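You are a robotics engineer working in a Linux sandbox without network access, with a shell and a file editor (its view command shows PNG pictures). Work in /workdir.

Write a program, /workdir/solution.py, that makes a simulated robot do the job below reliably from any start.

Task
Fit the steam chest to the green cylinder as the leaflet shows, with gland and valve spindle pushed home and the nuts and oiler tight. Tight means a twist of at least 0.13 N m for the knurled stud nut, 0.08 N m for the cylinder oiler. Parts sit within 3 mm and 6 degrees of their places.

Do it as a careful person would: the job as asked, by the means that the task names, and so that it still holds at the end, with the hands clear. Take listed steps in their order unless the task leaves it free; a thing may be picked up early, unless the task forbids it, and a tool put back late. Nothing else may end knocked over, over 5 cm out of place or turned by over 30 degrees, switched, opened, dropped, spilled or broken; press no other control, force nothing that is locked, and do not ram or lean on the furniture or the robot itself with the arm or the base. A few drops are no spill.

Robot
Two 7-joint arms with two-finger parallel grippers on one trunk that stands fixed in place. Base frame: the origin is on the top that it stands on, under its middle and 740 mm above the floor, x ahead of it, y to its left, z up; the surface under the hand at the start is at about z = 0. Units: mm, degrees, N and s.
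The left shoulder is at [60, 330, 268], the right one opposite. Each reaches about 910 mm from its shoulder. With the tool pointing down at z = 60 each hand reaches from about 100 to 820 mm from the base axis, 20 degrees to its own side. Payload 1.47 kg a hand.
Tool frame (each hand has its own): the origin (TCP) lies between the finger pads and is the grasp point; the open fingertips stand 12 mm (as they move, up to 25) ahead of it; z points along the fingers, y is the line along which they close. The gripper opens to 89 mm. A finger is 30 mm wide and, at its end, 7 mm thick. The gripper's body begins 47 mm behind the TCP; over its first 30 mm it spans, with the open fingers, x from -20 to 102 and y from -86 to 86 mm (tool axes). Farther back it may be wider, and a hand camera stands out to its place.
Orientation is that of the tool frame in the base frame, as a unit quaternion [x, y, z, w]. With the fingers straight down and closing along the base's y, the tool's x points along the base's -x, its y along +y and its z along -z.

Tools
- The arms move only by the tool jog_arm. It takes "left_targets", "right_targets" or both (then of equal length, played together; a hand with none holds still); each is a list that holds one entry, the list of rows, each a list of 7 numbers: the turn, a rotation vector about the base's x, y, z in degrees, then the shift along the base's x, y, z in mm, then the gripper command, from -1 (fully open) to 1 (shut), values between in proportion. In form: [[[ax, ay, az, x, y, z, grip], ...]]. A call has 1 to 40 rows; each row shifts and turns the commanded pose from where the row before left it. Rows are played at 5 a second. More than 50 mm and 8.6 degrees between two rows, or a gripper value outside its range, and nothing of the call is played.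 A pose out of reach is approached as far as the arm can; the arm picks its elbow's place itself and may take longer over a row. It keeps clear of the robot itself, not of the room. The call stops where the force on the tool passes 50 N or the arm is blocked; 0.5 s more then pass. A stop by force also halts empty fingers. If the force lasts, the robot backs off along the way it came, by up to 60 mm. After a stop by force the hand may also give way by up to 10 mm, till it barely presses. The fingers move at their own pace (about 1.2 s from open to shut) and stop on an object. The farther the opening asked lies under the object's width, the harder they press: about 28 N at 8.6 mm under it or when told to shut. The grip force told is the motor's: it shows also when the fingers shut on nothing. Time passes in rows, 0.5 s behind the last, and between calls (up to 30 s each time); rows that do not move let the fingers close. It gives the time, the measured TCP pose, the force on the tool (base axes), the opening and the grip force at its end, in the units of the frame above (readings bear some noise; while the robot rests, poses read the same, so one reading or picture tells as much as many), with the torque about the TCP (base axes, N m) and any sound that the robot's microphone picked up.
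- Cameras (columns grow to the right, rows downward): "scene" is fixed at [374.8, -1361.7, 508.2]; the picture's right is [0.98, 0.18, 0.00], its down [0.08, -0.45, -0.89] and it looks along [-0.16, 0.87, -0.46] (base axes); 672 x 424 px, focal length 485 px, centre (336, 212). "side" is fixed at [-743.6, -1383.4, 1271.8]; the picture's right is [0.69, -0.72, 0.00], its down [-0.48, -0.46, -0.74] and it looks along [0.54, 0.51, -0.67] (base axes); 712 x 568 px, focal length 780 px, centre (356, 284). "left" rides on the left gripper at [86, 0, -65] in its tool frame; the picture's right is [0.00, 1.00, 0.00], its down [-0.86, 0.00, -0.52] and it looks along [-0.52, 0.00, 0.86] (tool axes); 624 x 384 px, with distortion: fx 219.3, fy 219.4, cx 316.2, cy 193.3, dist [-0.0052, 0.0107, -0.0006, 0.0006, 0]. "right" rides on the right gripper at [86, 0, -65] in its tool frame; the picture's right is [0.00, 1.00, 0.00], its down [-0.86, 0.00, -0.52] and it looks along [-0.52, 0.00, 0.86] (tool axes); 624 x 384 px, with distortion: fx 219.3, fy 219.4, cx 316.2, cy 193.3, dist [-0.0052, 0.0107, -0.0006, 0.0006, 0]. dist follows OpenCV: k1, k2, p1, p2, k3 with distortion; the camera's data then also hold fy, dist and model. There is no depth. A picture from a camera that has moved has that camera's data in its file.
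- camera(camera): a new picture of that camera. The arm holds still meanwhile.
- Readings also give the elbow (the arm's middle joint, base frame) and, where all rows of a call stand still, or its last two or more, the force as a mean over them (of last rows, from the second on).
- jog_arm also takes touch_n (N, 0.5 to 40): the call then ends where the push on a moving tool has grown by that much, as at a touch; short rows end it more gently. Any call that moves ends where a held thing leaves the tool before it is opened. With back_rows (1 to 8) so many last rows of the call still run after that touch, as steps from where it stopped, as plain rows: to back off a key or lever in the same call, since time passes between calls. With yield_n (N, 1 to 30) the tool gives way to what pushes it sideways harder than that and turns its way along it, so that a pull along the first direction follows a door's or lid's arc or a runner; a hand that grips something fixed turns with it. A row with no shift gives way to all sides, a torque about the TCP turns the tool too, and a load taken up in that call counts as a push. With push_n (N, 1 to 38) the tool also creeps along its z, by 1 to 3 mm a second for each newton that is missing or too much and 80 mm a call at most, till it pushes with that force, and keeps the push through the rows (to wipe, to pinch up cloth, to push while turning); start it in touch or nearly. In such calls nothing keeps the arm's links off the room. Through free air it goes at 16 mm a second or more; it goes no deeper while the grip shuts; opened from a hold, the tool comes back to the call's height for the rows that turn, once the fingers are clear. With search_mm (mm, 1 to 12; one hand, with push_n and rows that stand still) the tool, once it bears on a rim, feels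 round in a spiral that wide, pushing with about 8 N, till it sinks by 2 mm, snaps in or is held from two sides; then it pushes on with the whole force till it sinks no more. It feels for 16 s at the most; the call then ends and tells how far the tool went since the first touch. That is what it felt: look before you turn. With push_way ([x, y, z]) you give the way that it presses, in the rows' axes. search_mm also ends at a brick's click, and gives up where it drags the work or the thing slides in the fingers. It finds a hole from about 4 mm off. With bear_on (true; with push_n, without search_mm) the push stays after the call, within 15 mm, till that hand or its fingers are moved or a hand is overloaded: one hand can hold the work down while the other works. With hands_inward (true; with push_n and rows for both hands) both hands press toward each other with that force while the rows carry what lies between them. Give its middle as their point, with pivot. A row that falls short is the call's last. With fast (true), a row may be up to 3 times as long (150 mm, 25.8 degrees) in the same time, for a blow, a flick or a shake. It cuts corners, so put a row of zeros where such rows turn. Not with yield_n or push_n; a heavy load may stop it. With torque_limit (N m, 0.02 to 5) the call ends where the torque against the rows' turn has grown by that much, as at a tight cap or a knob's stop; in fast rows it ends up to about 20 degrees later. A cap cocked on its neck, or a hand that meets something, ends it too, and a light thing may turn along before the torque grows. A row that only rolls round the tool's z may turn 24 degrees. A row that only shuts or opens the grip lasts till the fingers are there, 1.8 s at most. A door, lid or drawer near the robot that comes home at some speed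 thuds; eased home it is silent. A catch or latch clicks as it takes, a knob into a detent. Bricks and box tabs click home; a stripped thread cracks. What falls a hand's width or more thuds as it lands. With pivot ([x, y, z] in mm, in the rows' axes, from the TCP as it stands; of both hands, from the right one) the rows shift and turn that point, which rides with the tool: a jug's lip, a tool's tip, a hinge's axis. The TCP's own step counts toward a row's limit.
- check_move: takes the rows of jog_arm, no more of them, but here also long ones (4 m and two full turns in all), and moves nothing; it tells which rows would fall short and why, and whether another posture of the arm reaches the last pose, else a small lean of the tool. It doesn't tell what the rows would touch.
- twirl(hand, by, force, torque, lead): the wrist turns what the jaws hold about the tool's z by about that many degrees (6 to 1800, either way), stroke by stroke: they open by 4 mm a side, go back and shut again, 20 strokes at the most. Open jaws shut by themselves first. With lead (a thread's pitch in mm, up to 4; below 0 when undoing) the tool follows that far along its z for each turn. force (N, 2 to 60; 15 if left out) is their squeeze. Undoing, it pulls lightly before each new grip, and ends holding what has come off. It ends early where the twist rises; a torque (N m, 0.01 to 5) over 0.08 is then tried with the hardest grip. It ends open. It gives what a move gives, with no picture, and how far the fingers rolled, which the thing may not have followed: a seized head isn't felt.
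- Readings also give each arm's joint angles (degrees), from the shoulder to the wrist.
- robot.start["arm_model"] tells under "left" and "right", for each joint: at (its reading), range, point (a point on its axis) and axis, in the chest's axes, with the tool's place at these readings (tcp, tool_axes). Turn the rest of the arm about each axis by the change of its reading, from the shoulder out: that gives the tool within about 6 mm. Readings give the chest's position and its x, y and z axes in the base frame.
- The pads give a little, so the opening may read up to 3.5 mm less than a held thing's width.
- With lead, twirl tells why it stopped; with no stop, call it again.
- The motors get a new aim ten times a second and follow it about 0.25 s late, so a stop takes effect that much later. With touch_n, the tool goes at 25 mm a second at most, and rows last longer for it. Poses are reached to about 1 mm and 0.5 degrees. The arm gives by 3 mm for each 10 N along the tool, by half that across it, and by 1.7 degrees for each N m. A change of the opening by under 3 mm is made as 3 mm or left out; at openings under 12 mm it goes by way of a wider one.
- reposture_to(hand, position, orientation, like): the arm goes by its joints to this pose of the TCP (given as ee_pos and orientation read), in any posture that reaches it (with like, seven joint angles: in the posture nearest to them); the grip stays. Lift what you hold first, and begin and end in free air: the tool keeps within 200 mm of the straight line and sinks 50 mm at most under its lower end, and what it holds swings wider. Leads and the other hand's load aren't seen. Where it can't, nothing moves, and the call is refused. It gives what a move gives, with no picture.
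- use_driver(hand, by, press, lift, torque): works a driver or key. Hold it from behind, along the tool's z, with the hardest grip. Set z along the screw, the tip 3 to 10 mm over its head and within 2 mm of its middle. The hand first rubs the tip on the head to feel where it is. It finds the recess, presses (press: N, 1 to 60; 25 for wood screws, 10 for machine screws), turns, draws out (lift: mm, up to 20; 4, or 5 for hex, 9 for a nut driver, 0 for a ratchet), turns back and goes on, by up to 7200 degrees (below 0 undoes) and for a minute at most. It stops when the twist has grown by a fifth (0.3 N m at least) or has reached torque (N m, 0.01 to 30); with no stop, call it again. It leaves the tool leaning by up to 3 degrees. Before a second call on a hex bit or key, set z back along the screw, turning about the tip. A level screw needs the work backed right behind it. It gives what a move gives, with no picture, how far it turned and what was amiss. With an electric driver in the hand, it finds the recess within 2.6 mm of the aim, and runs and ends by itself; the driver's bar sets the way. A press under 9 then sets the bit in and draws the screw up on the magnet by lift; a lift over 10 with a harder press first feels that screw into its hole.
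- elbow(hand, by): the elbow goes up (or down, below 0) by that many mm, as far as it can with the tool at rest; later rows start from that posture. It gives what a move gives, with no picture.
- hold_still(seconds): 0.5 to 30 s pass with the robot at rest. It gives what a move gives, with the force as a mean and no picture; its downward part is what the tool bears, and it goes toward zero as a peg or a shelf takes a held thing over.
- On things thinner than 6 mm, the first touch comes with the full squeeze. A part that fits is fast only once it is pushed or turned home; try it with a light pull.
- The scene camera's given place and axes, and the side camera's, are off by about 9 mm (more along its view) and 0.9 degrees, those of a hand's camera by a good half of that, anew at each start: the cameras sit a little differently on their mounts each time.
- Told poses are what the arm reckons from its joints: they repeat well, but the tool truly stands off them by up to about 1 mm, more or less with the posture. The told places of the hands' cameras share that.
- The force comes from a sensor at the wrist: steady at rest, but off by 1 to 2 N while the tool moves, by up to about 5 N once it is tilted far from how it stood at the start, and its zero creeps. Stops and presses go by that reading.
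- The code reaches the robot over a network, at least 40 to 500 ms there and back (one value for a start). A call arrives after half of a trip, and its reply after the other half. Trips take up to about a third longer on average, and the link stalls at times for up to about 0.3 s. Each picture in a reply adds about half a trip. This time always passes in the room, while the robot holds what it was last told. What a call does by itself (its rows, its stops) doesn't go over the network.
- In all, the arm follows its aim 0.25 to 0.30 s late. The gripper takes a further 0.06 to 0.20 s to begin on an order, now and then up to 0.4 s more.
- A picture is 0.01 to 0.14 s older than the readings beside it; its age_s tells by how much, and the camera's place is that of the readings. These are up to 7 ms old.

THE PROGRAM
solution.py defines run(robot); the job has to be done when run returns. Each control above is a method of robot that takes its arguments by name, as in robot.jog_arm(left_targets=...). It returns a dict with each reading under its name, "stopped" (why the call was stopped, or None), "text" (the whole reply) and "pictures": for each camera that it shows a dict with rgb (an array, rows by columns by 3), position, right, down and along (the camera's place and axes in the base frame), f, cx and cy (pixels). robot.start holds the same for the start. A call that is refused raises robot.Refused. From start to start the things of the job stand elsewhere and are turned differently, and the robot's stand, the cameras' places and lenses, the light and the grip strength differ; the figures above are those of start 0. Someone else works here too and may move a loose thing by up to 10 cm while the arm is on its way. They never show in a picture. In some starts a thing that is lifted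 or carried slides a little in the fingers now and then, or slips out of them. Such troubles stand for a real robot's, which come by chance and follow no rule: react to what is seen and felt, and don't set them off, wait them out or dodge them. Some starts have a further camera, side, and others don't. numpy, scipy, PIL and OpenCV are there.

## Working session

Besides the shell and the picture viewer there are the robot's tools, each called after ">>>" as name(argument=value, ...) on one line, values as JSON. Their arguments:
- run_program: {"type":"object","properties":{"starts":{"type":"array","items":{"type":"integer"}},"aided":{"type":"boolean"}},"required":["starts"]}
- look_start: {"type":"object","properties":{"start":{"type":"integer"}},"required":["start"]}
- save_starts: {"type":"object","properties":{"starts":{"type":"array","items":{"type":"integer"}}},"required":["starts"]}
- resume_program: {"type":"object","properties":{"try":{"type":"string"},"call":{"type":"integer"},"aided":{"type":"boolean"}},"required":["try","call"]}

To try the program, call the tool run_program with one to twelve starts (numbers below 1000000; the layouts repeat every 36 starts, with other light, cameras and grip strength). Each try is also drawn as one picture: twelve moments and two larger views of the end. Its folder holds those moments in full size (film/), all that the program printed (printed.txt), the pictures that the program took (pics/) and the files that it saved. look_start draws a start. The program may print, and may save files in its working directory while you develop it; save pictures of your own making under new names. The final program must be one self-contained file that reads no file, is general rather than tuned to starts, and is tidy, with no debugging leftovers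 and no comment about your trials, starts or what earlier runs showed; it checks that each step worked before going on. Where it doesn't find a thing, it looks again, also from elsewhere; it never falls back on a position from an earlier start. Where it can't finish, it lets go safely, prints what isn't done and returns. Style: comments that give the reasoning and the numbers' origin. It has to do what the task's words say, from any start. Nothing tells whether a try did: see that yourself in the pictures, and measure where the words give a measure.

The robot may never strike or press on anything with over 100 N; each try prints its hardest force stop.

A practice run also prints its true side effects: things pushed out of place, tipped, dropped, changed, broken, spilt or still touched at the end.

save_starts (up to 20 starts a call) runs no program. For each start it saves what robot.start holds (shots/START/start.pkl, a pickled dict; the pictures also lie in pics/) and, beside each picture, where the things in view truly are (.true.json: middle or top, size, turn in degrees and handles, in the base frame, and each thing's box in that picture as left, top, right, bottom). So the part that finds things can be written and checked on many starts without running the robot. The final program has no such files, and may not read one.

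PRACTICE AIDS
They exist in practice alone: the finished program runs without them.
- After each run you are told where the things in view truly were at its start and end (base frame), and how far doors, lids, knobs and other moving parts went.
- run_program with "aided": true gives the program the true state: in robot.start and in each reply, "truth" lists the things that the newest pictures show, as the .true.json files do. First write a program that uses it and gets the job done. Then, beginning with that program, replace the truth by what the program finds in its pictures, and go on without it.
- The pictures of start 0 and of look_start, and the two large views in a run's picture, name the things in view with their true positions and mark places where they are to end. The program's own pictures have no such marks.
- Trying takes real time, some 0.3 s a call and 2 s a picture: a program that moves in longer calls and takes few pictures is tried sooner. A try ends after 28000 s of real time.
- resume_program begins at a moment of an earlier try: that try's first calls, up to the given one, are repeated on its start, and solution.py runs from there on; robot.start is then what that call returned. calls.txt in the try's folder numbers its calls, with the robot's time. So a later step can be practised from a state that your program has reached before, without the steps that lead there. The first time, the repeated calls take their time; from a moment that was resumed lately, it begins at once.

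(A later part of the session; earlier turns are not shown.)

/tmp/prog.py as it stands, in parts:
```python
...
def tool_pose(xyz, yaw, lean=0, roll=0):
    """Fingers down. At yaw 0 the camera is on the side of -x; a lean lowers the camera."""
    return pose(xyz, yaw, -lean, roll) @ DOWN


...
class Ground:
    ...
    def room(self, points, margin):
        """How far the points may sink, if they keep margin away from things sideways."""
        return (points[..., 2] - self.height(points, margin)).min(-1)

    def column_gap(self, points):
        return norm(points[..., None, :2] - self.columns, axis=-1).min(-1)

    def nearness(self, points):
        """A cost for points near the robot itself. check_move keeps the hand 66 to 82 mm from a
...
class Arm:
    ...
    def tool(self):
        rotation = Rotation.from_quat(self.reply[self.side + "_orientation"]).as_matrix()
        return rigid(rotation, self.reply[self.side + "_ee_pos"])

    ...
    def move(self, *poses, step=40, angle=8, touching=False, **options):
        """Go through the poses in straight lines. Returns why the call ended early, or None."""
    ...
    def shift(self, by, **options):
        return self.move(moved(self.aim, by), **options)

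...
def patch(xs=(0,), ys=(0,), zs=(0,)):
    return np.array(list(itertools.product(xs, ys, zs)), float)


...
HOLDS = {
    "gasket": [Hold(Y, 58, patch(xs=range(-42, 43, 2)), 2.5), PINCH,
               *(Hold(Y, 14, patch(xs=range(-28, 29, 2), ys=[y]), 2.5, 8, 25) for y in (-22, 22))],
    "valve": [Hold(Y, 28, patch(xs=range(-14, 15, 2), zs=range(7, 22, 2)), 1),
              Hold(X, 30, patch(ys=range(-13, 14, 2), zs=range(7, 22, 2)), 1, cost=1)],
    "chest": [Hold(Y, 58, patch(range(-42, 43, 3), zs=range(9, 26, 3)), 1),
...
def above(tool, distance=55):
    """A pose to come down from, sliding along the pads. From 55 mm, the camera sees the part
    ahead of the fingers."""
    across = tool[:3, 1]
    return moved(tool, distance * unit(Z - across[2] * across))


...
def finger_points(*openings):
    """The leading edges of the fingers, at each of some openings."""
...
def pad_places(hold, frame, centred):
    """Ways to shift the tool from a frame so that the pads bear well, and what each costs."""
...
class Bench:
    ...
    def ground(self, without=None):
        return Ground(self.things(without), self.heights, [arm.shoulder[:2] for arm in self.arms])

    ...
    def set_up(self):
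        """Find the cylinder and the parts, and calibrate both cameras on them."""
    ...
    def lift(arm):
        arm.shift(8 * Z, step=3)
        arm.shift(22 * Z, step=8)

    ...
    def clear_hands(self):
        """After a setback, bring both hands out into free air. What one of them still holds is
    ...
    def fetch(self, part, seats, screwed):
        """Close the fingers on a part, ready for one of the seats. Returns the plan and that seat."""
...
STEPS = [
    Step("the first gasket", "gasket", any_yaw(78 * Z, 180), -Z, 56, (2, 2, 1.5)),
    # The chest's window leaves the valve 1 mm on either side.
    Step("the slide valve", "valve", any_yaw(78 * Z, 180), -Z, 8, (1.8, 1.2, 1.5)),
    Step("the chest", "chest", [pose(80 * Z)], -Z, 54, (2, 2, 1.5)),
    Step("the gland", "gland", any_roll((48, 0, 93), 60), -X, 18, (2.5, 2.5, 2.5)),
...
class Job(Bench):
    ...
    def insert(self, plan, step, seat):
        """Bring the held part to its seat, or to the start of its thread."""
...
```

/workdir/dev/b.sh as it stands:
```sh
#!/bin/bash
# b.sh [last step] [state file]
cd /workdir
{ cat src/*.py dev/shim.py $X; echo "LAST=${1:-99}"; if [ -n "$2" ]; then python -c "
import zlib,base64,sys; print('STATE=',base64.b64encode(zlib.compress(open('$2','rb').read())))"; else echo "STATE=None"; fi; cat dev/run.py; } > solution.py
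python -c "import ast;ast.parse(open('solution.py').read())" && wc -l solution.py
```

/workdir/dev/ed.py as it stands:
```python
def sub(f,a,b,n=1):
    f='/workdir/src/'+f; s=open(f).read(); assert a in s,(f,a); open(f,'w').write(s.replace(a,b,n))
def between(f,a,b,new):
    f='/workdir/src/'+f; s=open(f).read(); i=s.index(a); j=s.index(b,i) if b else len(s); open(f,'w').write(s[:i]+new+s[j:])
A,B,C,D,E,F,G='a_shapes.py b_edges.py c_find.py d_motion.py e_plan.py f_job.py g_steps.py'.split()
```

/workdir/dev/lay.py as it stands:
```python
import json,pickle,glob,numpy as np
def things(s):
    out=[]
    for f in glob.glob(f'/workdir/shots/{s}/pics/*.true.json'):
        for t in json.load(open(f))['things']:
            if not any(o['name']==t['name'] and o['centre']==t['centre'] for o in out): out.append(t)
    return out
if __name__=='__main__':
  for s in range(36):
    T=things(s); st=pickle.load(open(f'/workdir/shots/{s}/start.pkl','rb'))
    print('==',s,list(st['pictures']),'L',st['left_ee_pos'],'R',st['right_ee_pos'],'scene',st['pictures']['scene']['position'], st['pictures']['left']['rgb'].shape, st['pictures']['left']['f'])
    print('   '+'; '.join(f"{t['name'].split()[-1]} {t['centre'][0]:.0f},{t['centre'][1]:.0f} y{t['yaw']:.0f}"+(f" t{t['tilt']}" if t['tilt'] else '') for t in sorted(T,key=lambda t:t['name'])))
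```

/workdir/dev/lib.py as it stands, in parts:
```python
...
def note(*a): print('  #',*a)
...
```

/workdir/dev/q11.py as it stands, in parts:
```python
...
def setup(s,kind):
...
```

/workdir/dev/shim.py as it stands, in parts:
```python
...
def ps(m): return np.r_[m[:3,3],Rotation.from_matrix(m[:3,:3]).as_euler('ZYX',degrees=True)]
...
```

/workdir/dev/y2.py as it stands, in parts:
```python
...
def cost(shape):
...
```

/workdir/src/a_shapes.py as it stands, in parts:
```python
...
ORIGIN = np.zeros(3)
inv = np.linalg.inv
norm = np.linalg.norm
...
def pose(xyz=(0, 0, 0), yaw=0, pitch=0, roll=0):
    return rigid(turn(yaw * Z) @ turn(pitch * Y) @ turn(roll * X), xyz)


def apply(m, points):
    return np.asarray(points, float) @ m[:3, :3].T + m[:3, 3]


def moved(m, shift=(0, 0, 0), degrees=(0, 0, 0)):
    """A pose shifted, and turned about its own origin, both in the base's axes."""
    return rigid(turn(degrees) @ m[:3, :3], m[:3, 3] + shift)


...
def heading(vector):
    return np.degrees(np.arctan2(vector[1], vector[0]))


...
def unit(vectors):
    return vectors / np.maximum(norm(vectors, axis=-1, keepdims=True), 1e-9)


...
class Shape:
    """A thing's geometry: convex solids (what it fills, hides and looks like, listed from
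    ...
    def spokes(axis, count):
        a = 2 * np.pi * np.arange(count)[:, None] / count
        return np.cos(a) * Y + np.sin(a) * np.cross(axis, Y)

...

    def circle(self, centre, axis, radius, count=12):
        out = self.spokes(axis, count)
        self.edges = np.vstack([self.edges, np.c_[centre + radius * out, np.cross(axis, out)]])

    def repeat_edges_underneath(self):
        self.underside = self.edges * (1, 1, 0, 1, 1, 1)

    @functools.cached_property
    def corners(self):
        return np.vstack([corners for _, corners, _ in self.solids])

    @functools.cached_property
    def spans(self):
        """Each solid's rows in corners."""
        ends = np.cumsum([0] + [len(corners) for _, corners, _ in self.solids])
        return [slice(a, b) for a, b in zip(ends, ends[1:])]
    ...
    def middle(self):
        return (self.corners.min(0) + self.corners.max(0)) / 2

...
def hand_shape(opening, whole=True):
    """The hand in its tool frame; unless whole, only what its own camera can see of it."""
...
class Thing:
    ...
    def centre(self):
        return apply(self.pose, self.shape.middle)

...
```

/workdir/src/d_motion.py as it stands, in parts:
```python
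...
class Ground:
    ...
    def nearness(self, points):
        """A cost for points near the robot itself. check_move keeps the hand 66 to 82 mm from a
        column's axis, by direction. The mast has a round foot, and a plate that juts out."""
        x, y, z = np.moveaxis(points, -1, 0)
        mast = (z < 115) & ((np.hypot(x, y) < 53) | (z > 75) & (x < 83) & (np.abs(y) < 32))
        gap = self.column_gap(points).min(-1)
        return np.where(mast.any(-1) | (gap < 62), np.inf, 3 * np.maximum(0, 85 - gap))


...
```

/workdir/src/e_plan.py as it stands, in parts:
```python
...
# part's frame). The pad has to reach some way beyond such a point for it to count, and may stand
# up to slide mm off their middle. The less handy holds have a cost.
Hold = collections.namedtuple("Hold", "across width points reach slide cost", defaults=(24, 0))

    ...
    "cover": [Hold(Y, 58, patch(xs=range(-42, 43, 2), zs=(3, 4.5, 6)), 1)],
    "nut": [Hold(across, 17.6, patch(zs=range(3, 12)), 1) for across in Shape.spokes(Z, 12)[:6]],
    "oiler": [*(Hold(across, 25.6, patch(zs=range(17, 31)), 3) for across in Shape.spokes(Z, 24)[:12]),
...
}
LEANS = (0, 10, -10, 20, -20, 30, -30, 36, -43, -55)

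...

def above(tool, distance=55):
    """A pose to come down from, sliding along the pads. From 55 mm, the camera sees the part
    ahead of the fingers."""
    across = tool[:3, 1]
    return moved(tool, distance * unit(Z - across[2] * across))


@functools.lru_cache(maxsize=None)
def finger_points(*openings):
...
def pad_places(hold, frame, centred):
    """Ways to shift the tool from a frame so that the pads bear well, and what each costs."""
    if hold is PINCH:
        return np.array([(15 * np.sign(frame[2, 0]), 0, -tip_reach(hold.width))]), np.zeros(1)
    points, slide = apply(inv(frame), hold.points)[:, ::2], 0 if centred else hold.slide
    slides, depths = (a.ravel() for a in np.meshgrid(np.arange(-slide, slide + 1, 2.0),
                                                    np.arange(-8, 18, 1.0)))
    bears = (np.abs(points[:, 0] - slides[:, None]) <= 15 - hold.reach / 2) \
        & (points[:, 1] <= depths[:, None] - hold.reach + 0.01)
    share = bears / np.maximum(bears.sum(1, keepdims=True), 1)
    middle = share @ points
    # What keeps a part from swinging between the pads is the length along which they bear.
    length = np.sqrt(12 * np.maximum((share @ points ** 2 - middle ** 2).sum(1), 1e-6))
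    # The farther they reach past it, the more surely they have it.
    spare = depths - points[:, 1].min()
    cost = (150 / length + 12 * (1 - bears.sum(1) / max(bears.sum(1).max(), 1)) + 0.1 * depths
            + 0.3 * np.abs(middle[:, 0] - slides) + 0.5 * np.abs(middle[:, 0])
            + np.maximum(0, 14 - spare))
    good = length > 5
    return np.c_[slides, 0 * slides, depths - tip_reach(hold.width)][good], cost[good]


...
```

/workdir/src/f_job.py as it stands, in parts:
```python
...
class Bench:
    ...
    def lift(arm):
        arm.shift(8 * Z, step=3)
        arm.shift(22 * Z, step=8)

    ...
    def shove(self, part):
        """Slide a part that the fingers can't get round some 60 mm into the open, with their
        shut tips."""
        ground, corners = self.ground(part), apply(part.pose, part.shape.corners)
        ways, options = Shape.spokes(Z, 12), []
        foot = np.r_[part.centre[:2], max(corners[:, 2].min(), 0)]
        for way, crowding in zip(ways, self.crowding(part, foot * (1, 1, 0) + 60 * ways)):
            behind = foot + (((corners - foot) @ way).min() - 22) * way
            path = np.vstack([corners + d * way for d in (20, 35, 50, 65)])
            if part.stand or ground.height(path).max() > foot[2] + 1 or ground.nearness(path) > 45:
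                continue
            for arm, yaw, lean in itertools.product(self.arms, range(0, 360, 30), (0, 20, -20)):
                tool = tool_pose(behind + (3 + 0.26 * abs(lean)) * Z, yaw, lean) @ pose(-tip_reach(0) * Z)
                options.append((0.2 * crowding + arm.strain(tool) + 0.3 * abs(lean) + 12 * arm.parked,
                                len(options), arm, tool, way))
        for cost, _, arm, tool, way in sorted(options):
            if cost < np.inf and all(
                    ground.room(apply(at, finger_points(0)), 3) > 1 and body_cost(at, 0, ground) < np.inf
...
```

```bash
cd /workdir/dev; python q11.py 2:nut 23:nut 35:nut; cat > /tmp/d1.py <<'EOF'
import sys; sys.path.insert(0,'/workdir/dev')
from q11 import *
job,thing=setup(35,'nut'); g=job.ground(thing)
hold=HOLDS['nut'][1]
for side,lean in ((-1,30),(-1,36),(1,-30),(1,-43)):
    across = side * thing.pose[:3, :3] @ hold.across
    start = pose(apply(thing.pose, hold.points.mean(0)), heading(across) - 90) @ tool_pose(ORIGIN, 0, lean)
    frame=inv(thing.pose)@start; sh,c=pad_places(hold,frame,False); F=apply(start,finger_points(17.6,25,32)+sh[:,None]); ok=(g.room(F,3.5)>=1.5); print(lean,ok.sum(),(g.nearness(F)[ok]<np.inf).sum())
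    if not ok.any(): continue
    t=start@pose(sh[ok][c[ok].argmin()]); sk=hand_shape(32).skin; sk=sk[sk[:,2]>-200]
    for at in (t,above(t)):
        P=apply(at,sk); bad=g.nearness(P[:,None])==np.inf; print('  ',bad.sum(),sk[bad][:3].round().tolist(),P[bad][:3].round().tolist())
EOF
python /tmp/d1.py
```

```text
2:nut [ 109. -398.    0.   63.    0.    0.]
   0 -1 yaw -117 roll   0 -55:-r -43:-r -30:- -20:- -10:- 0:- 10:- 20:- 30:- 36:-
   0 1 yaw   63 roll   0 -55:-lr -43:- -30:- -20:- -10:- 0:- 10:- 20:- 30:- 36:-r
   1 -1 yaw  -87 roll   0 -55:-r -43:-r -30:-r -20:- -10:- 0:- 10:- 20:- 30:- 36:-
   1 1 yaw   93 roll   0 -55:- -43:- -30:- -20:- -10:- 0:- 10:- 20:- 30:-r 36:-r
   2 -1 yaw  -57 roll   0 -55:-r -43:-r -30:-r -20:- -10:- 0:- 10:- 20:- 30:- 36:-
   2 1 yaw  123 roll   0 -55:- -43:- -30:- -20:- -10:- 0:- 10:- 20:- 30:-r 36:-r
   3 -1 yaw  -27 roll   0 -55:-r -43:-r -30:-r -20:- -10:- 0:- 10:- 20:- 30:- 36:-
   3 1 yaw  153 roll   0 -55:- -43:- -30:- -20:- -10:- 0:- 10:- 20:- 30:-r 36:-r
   4 -1 yaw    3 roll   0 -55:-r -43:-r -30:-r -20:- -10:- 0:- 10:- 20:- 30:- 36:-
   4 1 yaw -177 roll   0 -55:- -43:- -30:- -20:- -10:- 0:- 10:- 20:- 30:-r 36:-r
   5 -1 yaw   33 roll   0 -55:-lr -43:-lr -30:- -20:- -10:- 0:- 10:- 20:- 30:- 36:-
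   5 1 yaw -147 roll   0 -55:-r -43:-r -30:- -20:- -10:- 0:- 10:- 20:- 30:- 36:-
23:nut [ 107. -252.    0.   48.    0.    0.]
   0 -1 yaw -132 roll   0 -55:- -43:- -30:- -20:- -10:- 0:- 10:- 20:- 30:Wlr 36:Wlr
   0 1 yaw   48 roll   0 -55:-lr -43:-lr -30:-lr -20:- -10:- 0:- 10:- 20:- 30:- 36:-
   1 -1 yaw -102 roll   0 -55:- -43:- -30:- -20:- -10:- 0:- 10:- 20:- 30:Wlr 36:Wlr
   1 1 yaw   78 roll   0 -55:-lr -43:-lr -30:-lr -20:- -10:- 0:- 10:- 20:- 30:- 36:-
   2 -1 yaw  -72 roll   0 -55:- -43:- -30:- -20:- -10:- 0:- 10:- 20:- 30:-lr 36:-lr
   2 1 yaw  108 roll   0 -55:Wlr -43:-lr -30:-lr -20:- -10:- 0:- 10:- 20:- 30:- 36:-
   3 -1 yaw  -42 roll   0 -55:-r -43:- -30:- -20:- -10:- 0:- 10:- 20:- 30:- 36:-r
   3 1 yaw  138 roll   0 -55:Wr -43:-r -30:- -20:- -10:- 0:- 10:- 20:- 30:- 36:-
   4 -1 yaw  -12 roll   0 -55:Wlr -43:-lr -30:- -20:- -10:- 0:- 10:- 20:- 30:- 36:-
   4 1 yaw  168 roll   0 -55:-r -43:- -30:- -20:- -10:- 0:- 10:- 20:- 30:- 36:-lr
   5 -1 yaw   18 roll   0 -55:Wlr -43:-lr -30:-lr -20:- -10:- 0:- 10:- 20:- 30:- 36:-
   5 1 yaw -162 roll   0 -55:- -43:- -30:- -20:- -10:- 0:- 10:- 20:- 30:Wlr 36:-lr
35:nut [ 87.  11.   0. -25.   0.   0.]
   0 -1 yaw  155 roll   0 -55:-lL -43:-lL -30:- -20:- -10:-lLrR 0:-lLrR 10:-lLrR 20:-lLrR 30:-lLrR 36:-lLrR
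   0 1 yaw  -25 roll   0 -55:-lLrR -43:-lLrR -30:-lLrR -20:-lLrR -10:-lLrR 0:-lLrR 10:-lLrR 20:- 30:- 36:-
   1 -1 yaw -175 roll   0 -55:- -43:- -30:- -20:- -10:-lLrR 0:-lLrR 10:-lLrR 20:-lLrR 30:-lLrR 36:-lLrR
   1 1 yaw    5 roll   0 -55:-lLrR -43:-lLrR -30:-lLrR -20:-lLrR -10:-lLrR 0:-lLrR 10:-lLrR 20:- 30:- 36:-
   2 -1 yaw -145 roll   0 -55:-rR -43:-rR -30:- -20:- -10:-lLrR 0:-lLrR 10:-lLrR 20:-lLrR 30:-lLrR 36:-lLrR
   2 1 yaw   35 roll   0 -55:-lLrR -43:-lLrR -30:-lLrR -20:-lLrR -10:-lLrR 0:-lLrR 10:-lLrR 20:- 30:- 36:-
   3 -1 yaw -115 roll   0 -55:- -43:-r -30:-lLrR -20:-lLrR -10:-lLrR 0:-lLrR 10:-lLrR 20:-lLrR 30:-lLrR 36:-lLrR
   3 1 yaw   65 roll   0 -55:- -43:-lr -30:-lLrR -20:-lLrR -10:-lLrR 0:-lLrR 10:-lLrR 20:-lLrR 30:-lLrR 36:-lLrR
   4 -1 yaw  -85 roll   0 -55:- -43:- -30:-lrR -20:-lrR -10:-lrR 0:-lrR 10:-lrR 20:-lrR 30:-lr 36:-
   4 1 yaw   95 roll   0 -55:- -43:- -30:-lr -20:-lLrR -10:-lLrR 0:-lLrR 10:-lLrR 20:-lLrR 30:-lLrR 36:-lLrR
   5 -1 yaw  -55 roll   0 -55:-lLrR -43:-lLrR -30:-lLrR -20:-lLrR -10:-lLrR 0:-lLrR 10:-lLrR 20:-lLrR 30:-lL 36:-lL
   5 1 yaw  125 roll   0 -55:- -43:-l -30:-lL -20:-lLrR -10:-lLrR 0:-lLrR 10:-lLrR 20:-lLrR 30:-lLrR 36:-lLrR
30 10 10
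   0 [] []
   83 [[-15.0, -23.0, 18.0], [-15.0, -22.0, 18.0], [-15.0, -21.0, 14.0]] [[63.0, 32.0, 78.0], [63.0, 31.0, 78.0], [65.0, 30.0, 81.0]]
36 5 5
   0 [] []
   69 [[-15.0, -23.0, 22.0], [-15.0, -23.0, 22.0], [-15.0, -22.0, 18.0]] [[62.0, 32.0, 77.0], [62.0, 32.0, 77.0], [65.0, 31.0, 80.0]]
-30 10 10
   0 [] []
   81 [[1.0, 16.0, 5.0], [4.0, -16.0, 9.0], [4.0, 16.0, 9.0]] [[82.0, 27.0, 82.0], [81.0, -6.0, 80.0], [78.0, 26.0, 80.0]]
-43 4 4
   0 [] []
   72 [[4.0, 16.0, 9.0], [6.0, -30.0, 17.0], [6.0, -25.0, 17.0]] [[82.0, 27.0, 82.0], [79.0, -20.0, 77.0], [79.0, -15.0, 77.0]]
```

```bash
cd /workdir; cat > /tmp/e3.py <<'EOF'
import sys; sys.path.insert(0,'/workdir/dev')
from ed import *
sub(D,'3 * np.maximum(0, 85 - gap))','np.maximum(0, 88 - gap) ** 2 / 4)')
sub(F,'ground.nearness(path) > 45','ground.nearness(path) > 80')
sub(E,'''up to slide mm off their middle. The less handy holds have a cost.
Hold = collections.namedtuple("Hold", "across width points reach slide cost", defaults=(24, 0))''','''up to slide mm off their middle. It has to bear along the least length. The less handy holds
# have a cost.
Hold = collections.namedtuple("Hold", "across width points reach slide cost least",
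                              defaults=(24, 0, 5))''')
sub(E,'''    "nut": [Hold(across, 17.6, patch(zs=range(3, 12)), 1) for across in Shape.spokes(Z, 12)[:6]],''',
'''    "nut": [Hold(across, 17.6, patch(zs=range(3, 12)), 1, least=3.5)
            for across in Shape.spokes(Z, 12)[:6]],''')
sub(E,'good = length > 5','good = length > hold.least')
sub(E,'20, -20, 30, -30, 36, -43, -55)','20, -20, 25, 30, -30, 36, -43, -55)')
between(E,'def above','@functools','''def above(tool, distance=55):
    """A pose to come down from, sliding along the pads. From 55 mm, the camera sees the part
    ahead of the fingers. Under the mast's plate, the hand has to come the way that it points."""
    across, by_the_mast = tool[:3, 1], norm(tool[:2, 3]) < 120
    return moved(tool, distance * (-tool[:3, 2] if by_the_mast else unit(Z - across[2] * across)))


''')
sub(F,'''        arm.shift(22 * Z, step=8)''','''        arm.move(above(arm.aim, 24), step=8)''')
EOF
python /tmp/e3.py; cd dev;  (python q9.py 2 23 > /tmp/o1 2>&1 & python q9.py 35 > /tmp/o2 2>&1; wait); cat /tmp/o1 /tmp/o2;  python q11.py 2:nut 23:nut | grep -v "^.*: *$" | grep "W\|nut"
```

```text
2 (12) nut x24:SHOVE FAIL; nut x144:r20/20 r0/0 [7s]; oile r30/-56 r0/0
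23 (12) glan r0/0 r0/0; nut x90:r30/30 r0/0; oile l-55/31 r0/0
35 (12) nut r25/25 r0/0 [5s]; nut r25/25 r0/0; oile x36:r25/25w r30/-56 r0/0
2:nut [ 109. -398.    0.   63.    0.    0.]
   2 1 yaw  123 roll   0 -55:- -43:- -30:- -20:- -10:- 0:- 10:- 20:- 25:Wr 30:-r 36:-r
23:nut [ 107. -252.    0.   48.    0.    0.]
   0 -1 yaw -132 roll   0 -55:- -43:- -30:- -20:- -10:- 0:- 10:- 20:Wlr 25:Wlr 30:Wlr 36:Wlr
   1 -1 yaw -102 roll   0 -55:- -43:- -30:- -20:- -10:- 0:- 10:- 20:- 25:Wlr 30:WlLrR 36:Wlr
   2 -1 yaw  -72 roll   0 -55:- -43:- -30:- -20:- -10:- 0:- 10:- 20:- 25:Wlr 30:Wlr 36:Wlr
   2 1 yaw  108 roll   0 -55:Wlr -43:-lr -30:-lr -20:- -10:- 0:- 10:- 20:- 25:- 30:- 36:-
   3 1 yaw  138 roll   0 -55:Wr -43:-r -30:- -20:- -10:- 0:- 10:- 20:- 25:- 30:- 36:-
   4 -1 yaw  -12 roll   0 -55:Wlr -43:-lr -30:- -20:- -10:- 0:- 10:- 20:- 25:- 30:- 36:-
   5 -1 yaw   18 roll   0 -55:Wlr -43:-lr -30:-lr -20:- -10:- 0:- 10:- 20:- 25:- 30:- 36:-
   5 1 yaw -162 roll   0 -55:- -43:- -30:- -20:- -10:- 0:- 10:- 20:- 25:Wlr 30:Wlr 36:Wlr
```

```bash
cd /workdir; cat > dev/x7.py <<'EOF'
def _work(job,errors):
    job.set_up(); g=job.ground()
    note('=====',1,'found',[(p.kind,p.centre.round()) for p in job.parts])
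    def gap(p):
        c=apply(p.pose,p.shape.corners); return min(g.column_gap(c).min(),norm(c[:,:2],axis=1).min()+20)
    hard=sorted([p for p in job.parts if gap(p)<146 and p.kind!='gasket'],key=gap)[:2]
    for p in hard:
        step=[s for s in STEPS if s.kind==p.kind][0]; note('HARD',p.kind,ps(p.pose),gap(p))
        for k in range(2):
            try:
                plan,seat=job.fetch(p,step.seats,step.twist>0); job.lift(plan.arm); plan.arm.taken_from=None
                job.clear_hands(); print('ok',p.kind); break
            except errors as e:
                print('setback',p.kind,e); note('SETBACK',e); job.clear_hands()
Job.work=_work
EOF
X=dev/x7.py dev/b.sh
```

```text
2495 solution.py
```

>>> run_program(starts=[2,23,35,9,33,18], aided=true)

```text
start 2: the program ran to its end; ended at 215 s after 102 calls; force stops 0; side effects: none; picture: runs/048_start2/film.png
truly, at the start (base frame, mm): copper gasket middle [154.0, 67.0, 21.0], turned -100.0 degrees; steam chest middle [117.0, -194.0, 13.0], turned -13.0 degrees; slide valve middle [453.0, 2.0, 11.0], turned -2.0 degrees; brass gland middle [323.0, -354.0, 10.0], turned 119.0 degrees; valve spindle middle [205.0, -475.0, 25.0], turned -109.0 degrees; copper gasket middle [249.0, 50.0, 21.0], turned -100.0 degrees; chest cover middle [429.0, -310.0, 13.0], turned -108.0 degrees; cylinder oiler middle [382.0, -403.0, 12.0], turned 152.0 degrees; knurled stud nut middle [109.0, -398.0, 6.0], turned 63.0 degrees; knurled stud nut middle [387.0, -48.0, 6.0], turned 86.0 degrees; knurled stud nut middle [463.0, -526.0, 6.0], turned 104.0 degrees; knurled stud nut middle [71.0, -519.0, 6.0], turned 10.0 degrees; spindle rest middle [204.0, -477.0, 14.0], turned -109.0 degrees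; green cylinder middle [296.0, -204.0, 65.0], turned -90.0 degrees; leaflet middle [600.0, -211.0, 133.0], turned -88.0 degrees; gasket rack middle [202.0, 58.0, 10.0], turned -100.0 degrees
truly, at the end (base frame, mm): copper gasket middle [154.0, 67.0, 21.0], turned -100.0 degrees; steam chest middle [241.0, 35.0, 35.0], turned -20.0 degrees; slide valve middle [453.0, 2.0, 11.0], turned -2.0 degrees; brass gland middle [323.0, -354.0, 10.0], turned 119.0 degrees; valve spindle middle [205.0, -475.0, 25.0], turned -109.0 degrees; copper gasket middle [249.0, 50.0, 21.0], turned -100.0 degrees; chest cover middle [429.0, -310.0, 13.0], turned -108.0 degrees; cylinder oiler middle [382.0, -403.0, 12.0], turned 152.0 degrees; knurled stud nut middle [109.0, -398.0, 6.0], turned 63.0 degrees; knurled stud nut middle [387.0, -48.0, 6.0], turned 86.0 degrees; knurled stud nut middle [463.0, -526.0, 6.0], turned 104.0 degrees; knurled stud nut middle [71.0, -519.0, 6.0], turned 10.0 degrees; idler gear middle [131.0, -840.0, 19.0], turned -73.0 degrees; double gear middle [6.0, -835.0, 19.0], turned -56.0 degrees; steel spoke middle [256.0, 481.0, 22.0], turned 1.0 degrees; spindle rest middle [204.0, -477.0, 14.0], turned -109.0 degrees
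setback nut neither arm can get at the nut
setback nut neither arm can get at the nut
setback chest the fingers did not get hold of the chest
ok chest
Not fitted: the first gasket, the slide valve, the chest, the gland, the valve spindle, the second gasket, the cover, nut 1, nut 2, nut 3, nut 4, the oiler.
215 s; real 215 cpu 36

start 23: the program ran to its end; ended at 284 s after 158 calls; force stops 0; side effects: none; picture: runs/048_start23/film.png
truly, at the start (base frame, mm): copper gasket middle [306.0, 271.0, 21.0], turned -94.0 degrees; steam chest middle [194.0, 149.0, 13.0], turned -157.0 degrees; slide valve middle [137.0, 410.0, 11.0], turned 36.0 degrees; brass gland middle [198.0, 61.0, 10.0], turned -43.0 degrees; valve spindle middle [356.0, -166.0, 25.0], turned -98.0 degrees; copper gasket middle [402.0, 264.0, 21.0], turned -94.0 degrees; chest cover middle [361.0, 143.0, 13.0], turned 97.0 degrees; cylinder oiler middle [385.0, 18.0, 12.0], turned -107.0 degrees; knurled stud nut middle [100.0, -105.0, 6.0], turned -109.0 degrees; knurled stud nut middle [299.0, -274.0, 6.0], turned 83.0 degrees; knurled stud nut middle [505.0, -263.0, 6.0], turned 26.0 degrees; knurled stud nut middle [107.0, -252.0, 6.0], turned 48.0 degrees; leaflet middle [559.0, 117.0, 133.0], turned -91.0 degrees; gasket rack middle [354.0, 267.0, 10.0], turned -94.0 degrees; green cylinder middle [296.0, -4.0, 65.0], turned -90.0 degrees; spindle rest middle [355.0, -169.0, 14.0], turned -98.0 degrees
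truly, at the end (base frame, mm): copper gasket middle [306.0, 271.0, 21.0], turned -94.0 degrees; steam chest middle [194.0, 149.0, 13.0], turned -157.0 degrees; slide valve middle [419.0, -265.0, 11.0], turned 37.0 degrees; brass gland middle [198.0, 61.0, 10.0], turned -43.0 degrees; valve spindle middle [356.0, -166.0, 25.0], turned -98.0 degrees; copper gasket middle [402.0, 264.0, 21.0], turned -94.0 degrees; chest cover middle [361.0, 143.0, 13.0], turned 97.0 degrees; cylinder oiler middle [385.0, 18.0, 12.0], turned -107.0 degrees; knurled stud nut middle [100.0, -105.0, 6.0], turned -109.0 degrees; knurled stud nut middle [299.0, -274.0, 6.0], turned 83.0 degrees; knurled stud nut middle [505.0, -263.0, 6.0], turned 26.0 degrees; knurled stud nut middle [107.0, -253.0, 6.0], turned 49.0 degrees; idler gear middle [131.0, -640.0, 19.0], turned -73.0 degrees; spoke rack middle [256.0, 603.0, 10.0], turned -90.0 degrees; steel spoke middle [256.0, 564.0, 22.0], turned 0.0 degrees; double gear middle [6.0, -635.0, 19.0], turned -56.0 degrees
setback nut the arm fell short of its aim
setback nut the arm fell short of its aim
setback valve the right arm finds no way
ok valve
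Not fitted: the first gasket, the slide valve, the chest, the gland, the valve spindle, the second gasket, the cover, nut 1, nut 2, nut 3, nut 4, the oiler.
284 s; real 279 cpu 44

start 35: the program ran to its end; ended at 229 s after 122 calls; force stops 0; side effects: none; picture: runs/048_start35/film.png
truly, at the start (base frame, mm): copper gasket middle [176.0, 202.0, 21.0], turned -106.0 degrees; steam chest middle [434.0, -54.0, 13.0], turned 129.0 degrees; slide valve middle [291.0, 294.0, 11.0], turned -24.0 degrees; brass gland middle [403.0, -299.0, 10.0], turned -90.0 degrees; valve spindle middle [286.0, -273.0, 25.0], turned -66.0 degrees; copper gasket middle [268.0, 177.0, 21.0], turned -106.0 degrees; chest cover middle [467.0, 333.0, 13.0], turned 28.0 degrees; cylinder oiler middle [162.0, -283.0, 12.0], turned 119.0 degrees; knurled stud nut middle [308.0, -145.0, 6.0], turned -86.0 degrees; knurled stud nut middle [70.0, -53.0, 6.0], turned 90.0 degrees; knurled stud nut middle [87.0, 11.0, 6.0], turned -25.0 degrees; knurled stud nut middle [250.0, -166.0, 6.0], turned -77.0 degrees; green cylinder middle [296.0, -4.0, 65.0], turned -90.0 degrees; leaflet middle [600.0, 15.0, 133.0], turned -90.0 degrees; gasket rack middle [222.0, 190.0, 10.0], turned -106.0 degrees; spindle rest middle [287.0, -276.0, 14.0], turned -66.0 degrees
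truly, at the end (base frame, mm): copper gasket middle [176.0, 202.0, 21.0], turned -106.0 degrees; steam chest middle [434.0, -54.0, 13.0], turned 129.0 degrees; slide valve middle [291.0, 294.0, 11.0], turned -24.0 degrees; brass gland middle [403.0, -299.0, 10.0], turned -90.0 degrees; valve spindle middle [286.0, -273.0, 25.0], turned -66.0 degrees; copper gasket middle [268.0, 177.0, 21.0], turned -106.0 degrees; chest cover middle [467.0, 333.0, 13.0], turned 28.0 degrees; cylinder oiler middle [162.0, -283.0, 12.0], turned 119.0 degrees; knurled stud nut middle [308.0, -145.0, 6.0], turned -86.0 degrees; knurled stud nut middle [379.0, -223.0, 6.0], turned -111.0 degrees; knurled stud nut middle [361.0, 256.0, 6.0], turned -170.0 degrees; knurled stud nut middle [250.0, -166.0, 6.0], turned -77.0 degrees; idler gear middle [131.0, -640.0, 19.0], turned -73.0 degrees; steel spoke middle [256.0, 681.0, 22.0], turned 1.0 degrees; steel spoke middle [256.0, 642.0, 22.0], turned 0.0 degrees; steel spoke middle [256.0, 603.0, 22.0], turned -1.0 degrees
ok nut
ok nut
Not fitted: the first gasket, the slide valve, the chest, the gland, the valve spindle, the second gasket, the cover, nut 1, nut 2, nut 3, nut 4, the oiler.
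228 s; real 252 cpu 44

start 9: the program ran to its end; ended at 156 s after 184 calls; force stops 0; side effects: none; picture: runs/048_start9/film.png
truly, at the start (base frame, mm): copper gasket middle [302.0, 287.0, 21.0], turned -63.0 degrees; steam chest middle [155.0, 185.0, 13.0], turned 145.0 degrees; slide valve middle [171.0, -6.0, 11.0], turned -137.0 degrees; brass gland middle [392.0, -4.0, 10.0], turned 155.0 degrees; valve spindle middle [117.0, -203.0, 25.0], turned -67.0 degrees; copper gasket middle [387.0, 331.0, 21.0], turned -63.0 degrees; chest cover middle [408.0, 163.0, 13.0], turned -177.0 degrees; cylinder oiler middle [294.0, -158.0, 12.0], turned -13.0 degrees; knurled stud nut middle [83.0, 80.0, 6.0], turned -102.0 degrees; knurled stud nut middle [312.0, -280.0, 6.0], turned 147.0 degrees; knurled stud nut middle [261.0, 162.0, 6.0], turned 160.0 degrees; knurled stud nut middle [262.0, -207.0, 6.0], turned -48.0 degrees; leaflet middle [596.0, -4.0, 133.0], turned -92.0 degrees; gasket rack middle [344.0, 309.0, 10.0], turned -63.0 degrees; green cylinder middle [296.0, -4.0, 65.0], turned -90.0 degrees; domed hub cap middle [381.0, 505.0, 12.0], turned -90.0 degrees
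truly, at the end (base frame, mm): copper gasket middle [302.0, 287.0, 26.0], turned -63.0 degrees; steam chest middle [340.0, 234.0, 30.0], turned 145.0 degrees; slide valve middle [171.0, -6.0, 11.0], turned -137.0 degrees; brass gland middle [392.0, -4.0, 10.0], turned 155.0 degrees; valve spindle middle [117.0, -203.0, 25.0], turned -67.0 degrees; copper gasket middle [387.0, 331.0, 21.0], turned -63.0 degrees; chest cover middle [408.0, 163.0, 13.0], turned -177.0 degrees; cylinder oiler middle [294.0, -158.0, 12.0], turned -13.0 degrees; knurled stud nut middle [83.0, 80.0, 6.0], turned -102.0 degrees; knurled stud nut middle [312.0, -280.0, 6.0], turned 147.0 degrees; knurled stud nut middle [261.0, 162.0, 6.0], turned 160.0 degrees; knurled stud nut middle [262.0, -207.0, 6.0], turned -48.0 degrees; steel spoke middle [256.0, 681.0, 22.0], turned 1.0 degrees; idler gear middle [131.0, -640.0, 19.0], turned -73.0 degrees; steel spoke middle [256.0, 642.0, 22.0], turned 0.0 degrees; steel spoke middle [256.0, 603.0, 22.0], turned -1.0 degrees
setback spindle neither arm can get at the spindle
setback spindle neither arm can get at the spindle
ok chest
Not fitted: the first gasket, the slide valve, the chest, the gland, the valve spindle, the second gasket, the cover, nut 1, nut 2, nut 3, nut 4, the oiler.
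156 s; real 260 cpu 41

start 33: the program ran to its end; ended at 292 s after 162 calls; force stops 0; side effects: none; picture: runs/048_start33/film.png
truly, at the start (base frame, mm): copper gasket middle [239.0, 314.0, 21.0], turned -79.0 degrees; steam chest middle [81.0, 131.0, 13.0], turned 127.0 degrees; slide valve middle [451.0, 191.0, 11.0], turned -150.0 degrees; brass gland middle [457.0, -23.0, 10.0], turned -30.0 degrees; valve spindle middle [260.0, -171.0, 25.0], turned -74.0 degrees; copper gasket middle [334.0, 331.0, 21.0], turned -79.0 degrees; chest cover middle [408.0, 82.0, 13.0], turned 107.0 degrees; cylinder oiler middle [122.0, -242.0, 12.0], turned -42.0 degrees; knurled stud nut middle [366.0, -122.0, 6.0], turned 61.0 degrees; knurled stud nut middle [175.0, -52.0, 6.0], turned 174.0 degrees; knurled stud nut middle [205.0, 157.0, 6.0], turned 108.0 degrees; knurled stud nut middle [200.0, 62.0, 6.0], turned 73.0 degrees; green cylinder middle [296.0, -4.0, 65.0], turned -90.0 degrees; gasket rack middle [287.0, 323.0, 10.0], turned -79.0 degrees; spindle rest middle [260.0, -174.0, 14.0], turned -74.0 degrees; leaflet middle [610.0, 48.0, 133.0], turned -90.0 degrees
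truly, at the end (base frame, mm): copper gasket middle [239.0, 314.0, 21.0], turned -79.0 degrees; steam chest middle [404.0, -120.0, 19.0], turned 127.0 degrees; slide valve middle [451.0, 191.0, 11.0], turned -150.0 degrees; brass gland middle [457.0, -23.0, 10.0], turned -30.0 degrees; valve spindle middle [260.0, -171.0, 25.0], turned -74.0 degrees; copper gasket middle [334.0, 331.0, 21.0], turned -79.0 degrees; chest cover middle [408.0, 82.0, 13.0], turned 107.0 degrees; cylinder oiler middle [360.0, -266.0, 19.0], turned -118.0 degrees; knurled stud nut middle [366.0, -121.0, 7.0], turned 61.0 degrees; knurled stud nut middle [175.0, -52.0, 6.0], turned 174.0 degrees; knurled stud nut middle [205.0, 157.0, 6.0], turned 108.0 degrees; knurled stud nut middle [200.0, 62.0, 6.0], turned 73.0 degrees; idler gear middle [131.0, -640.0, 19.0], turned -73.0 degrees; steel spoke middle [256.0, 681.0, 22.0], turned 1.0 degrees; steel spoke middle [256.0, 642.0, 22.0], turned 0.0 degrees; steel spoke middle [256.0, 603.0, 22.0], turned -1.0 degrees
setback oiler the oiler slipped out of the fingers
ok oiler
ok chest
Not fitted: the first gasket, the slide valve, the chest, the gland, the valve spindle, the second gasket, the cover, nut 1, nut 2, nut 3, nut 4, the oiler.
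292 s; real 302 cpu 44

start 18: the program ran to its end; ended at 256 s after 124 calls; force stops 0; side effects: none; picture: runs/048_start18/film.png
truly, at the start (base frame, mm): copper gasket middle [230.0, 350.0, 21.0], turned -95.0 degrees; steam chest middle [22.0, 127.0, 13.0], turned 59.0 degrees; slide valve middle [401.0, 211.0, 11.0], turned -78.0 degrees; brass gland middle [358.0, -73.0, 10.0], turned -32.0 degrees; valve spindle middle [221.0, -150.0, 25.0], turned -79.0 degrees; copper gasket middle [326.0, 342.0, 21.0], turned -95.0 degrees; chest cover middle [353.0, 128.0, 13.0], turned -89.0 degrees; cylinder oiler middle [141.0, -3.0, 12.0], turned 43.0 degrees; knurled stud nut middle [347.0, -363.0, 6.0], turned -41.0 degrees; knurled stud nut middle [323.0, -173.0, 6.0], turned -74.0 degrees; knurled stud nut middle [361.0, 37.0, 6.0], turned -148.0 degrees; knurled stud nut middle [418.0, 23.0, 6.0], turned 14.0 degrees; leaflet middle [541.0, 91.0, 133.0], turned -90.0 degrees; green cylinder middle [246.0, 46.0, 65.0], turned -90.0 degrees; gasket rack middle [278.0, 346.0, 10.0], turned -95.0 degrees; spindle rest middle [221.0, -153.0, 14.0], turned -79.0 degrees
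truly, at the end (base frame, mm): copper gasket middle [230.0, 350.0, 21.0], turned -95.0 degrees; steam chest middle [419.0, -234.0, 13.0], turned 59.0 degrees; slide valve middle [401.0, 211.0, 11.0], turned -78.0 degrees; brass gland middle [358.0, -73.0, 10.0], turned -32.0 degrees; valve spindle middle [221.0, -150.0, 25.0], turned -79.0 degrees; copper gasket middle [326.0, 342.0, 21.0], turned -95.0 degrees; chest cover middle [353.0, 128.0, 13.0], turned -89.0 degrees; cylinder oiler middle [259.0, 226.0, 19.0], turned 70.0 degrees; knurled stud nut middle [347.0, -363.0, 6.0], turned -41.0 degrees; knurled stud nut middle [323.0, -173.0, 6.0], turned -74.0 degrees; knurled stud nut middle [361.0, 37.0, 6.0], turned -148.0 degrees; knurled stud nut middle [418.0, 23.0, 6.0], turned 14.0 degrees; steel spoke middle [206.0, 692.0, 22.0], turned 0.0 degrees; steel spoke middle [206.0, 653.0, 22.0], turned -1.0 degrees; steel spoke middle [206.0, 731.0, 22.0], turned 1.0 degrees; steel spoke middle [206.0, 614.0, 22.0], turned 0.0 degrees
ok chest
ok oiler
Not fitted: the first gasket, the slide valve, the chest, the gland, the valve spindle, the second gasket, the cover, nut 1, nut 2, nut 3, nut 4, the oiler.
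256 s; real 245 cpu 35
```

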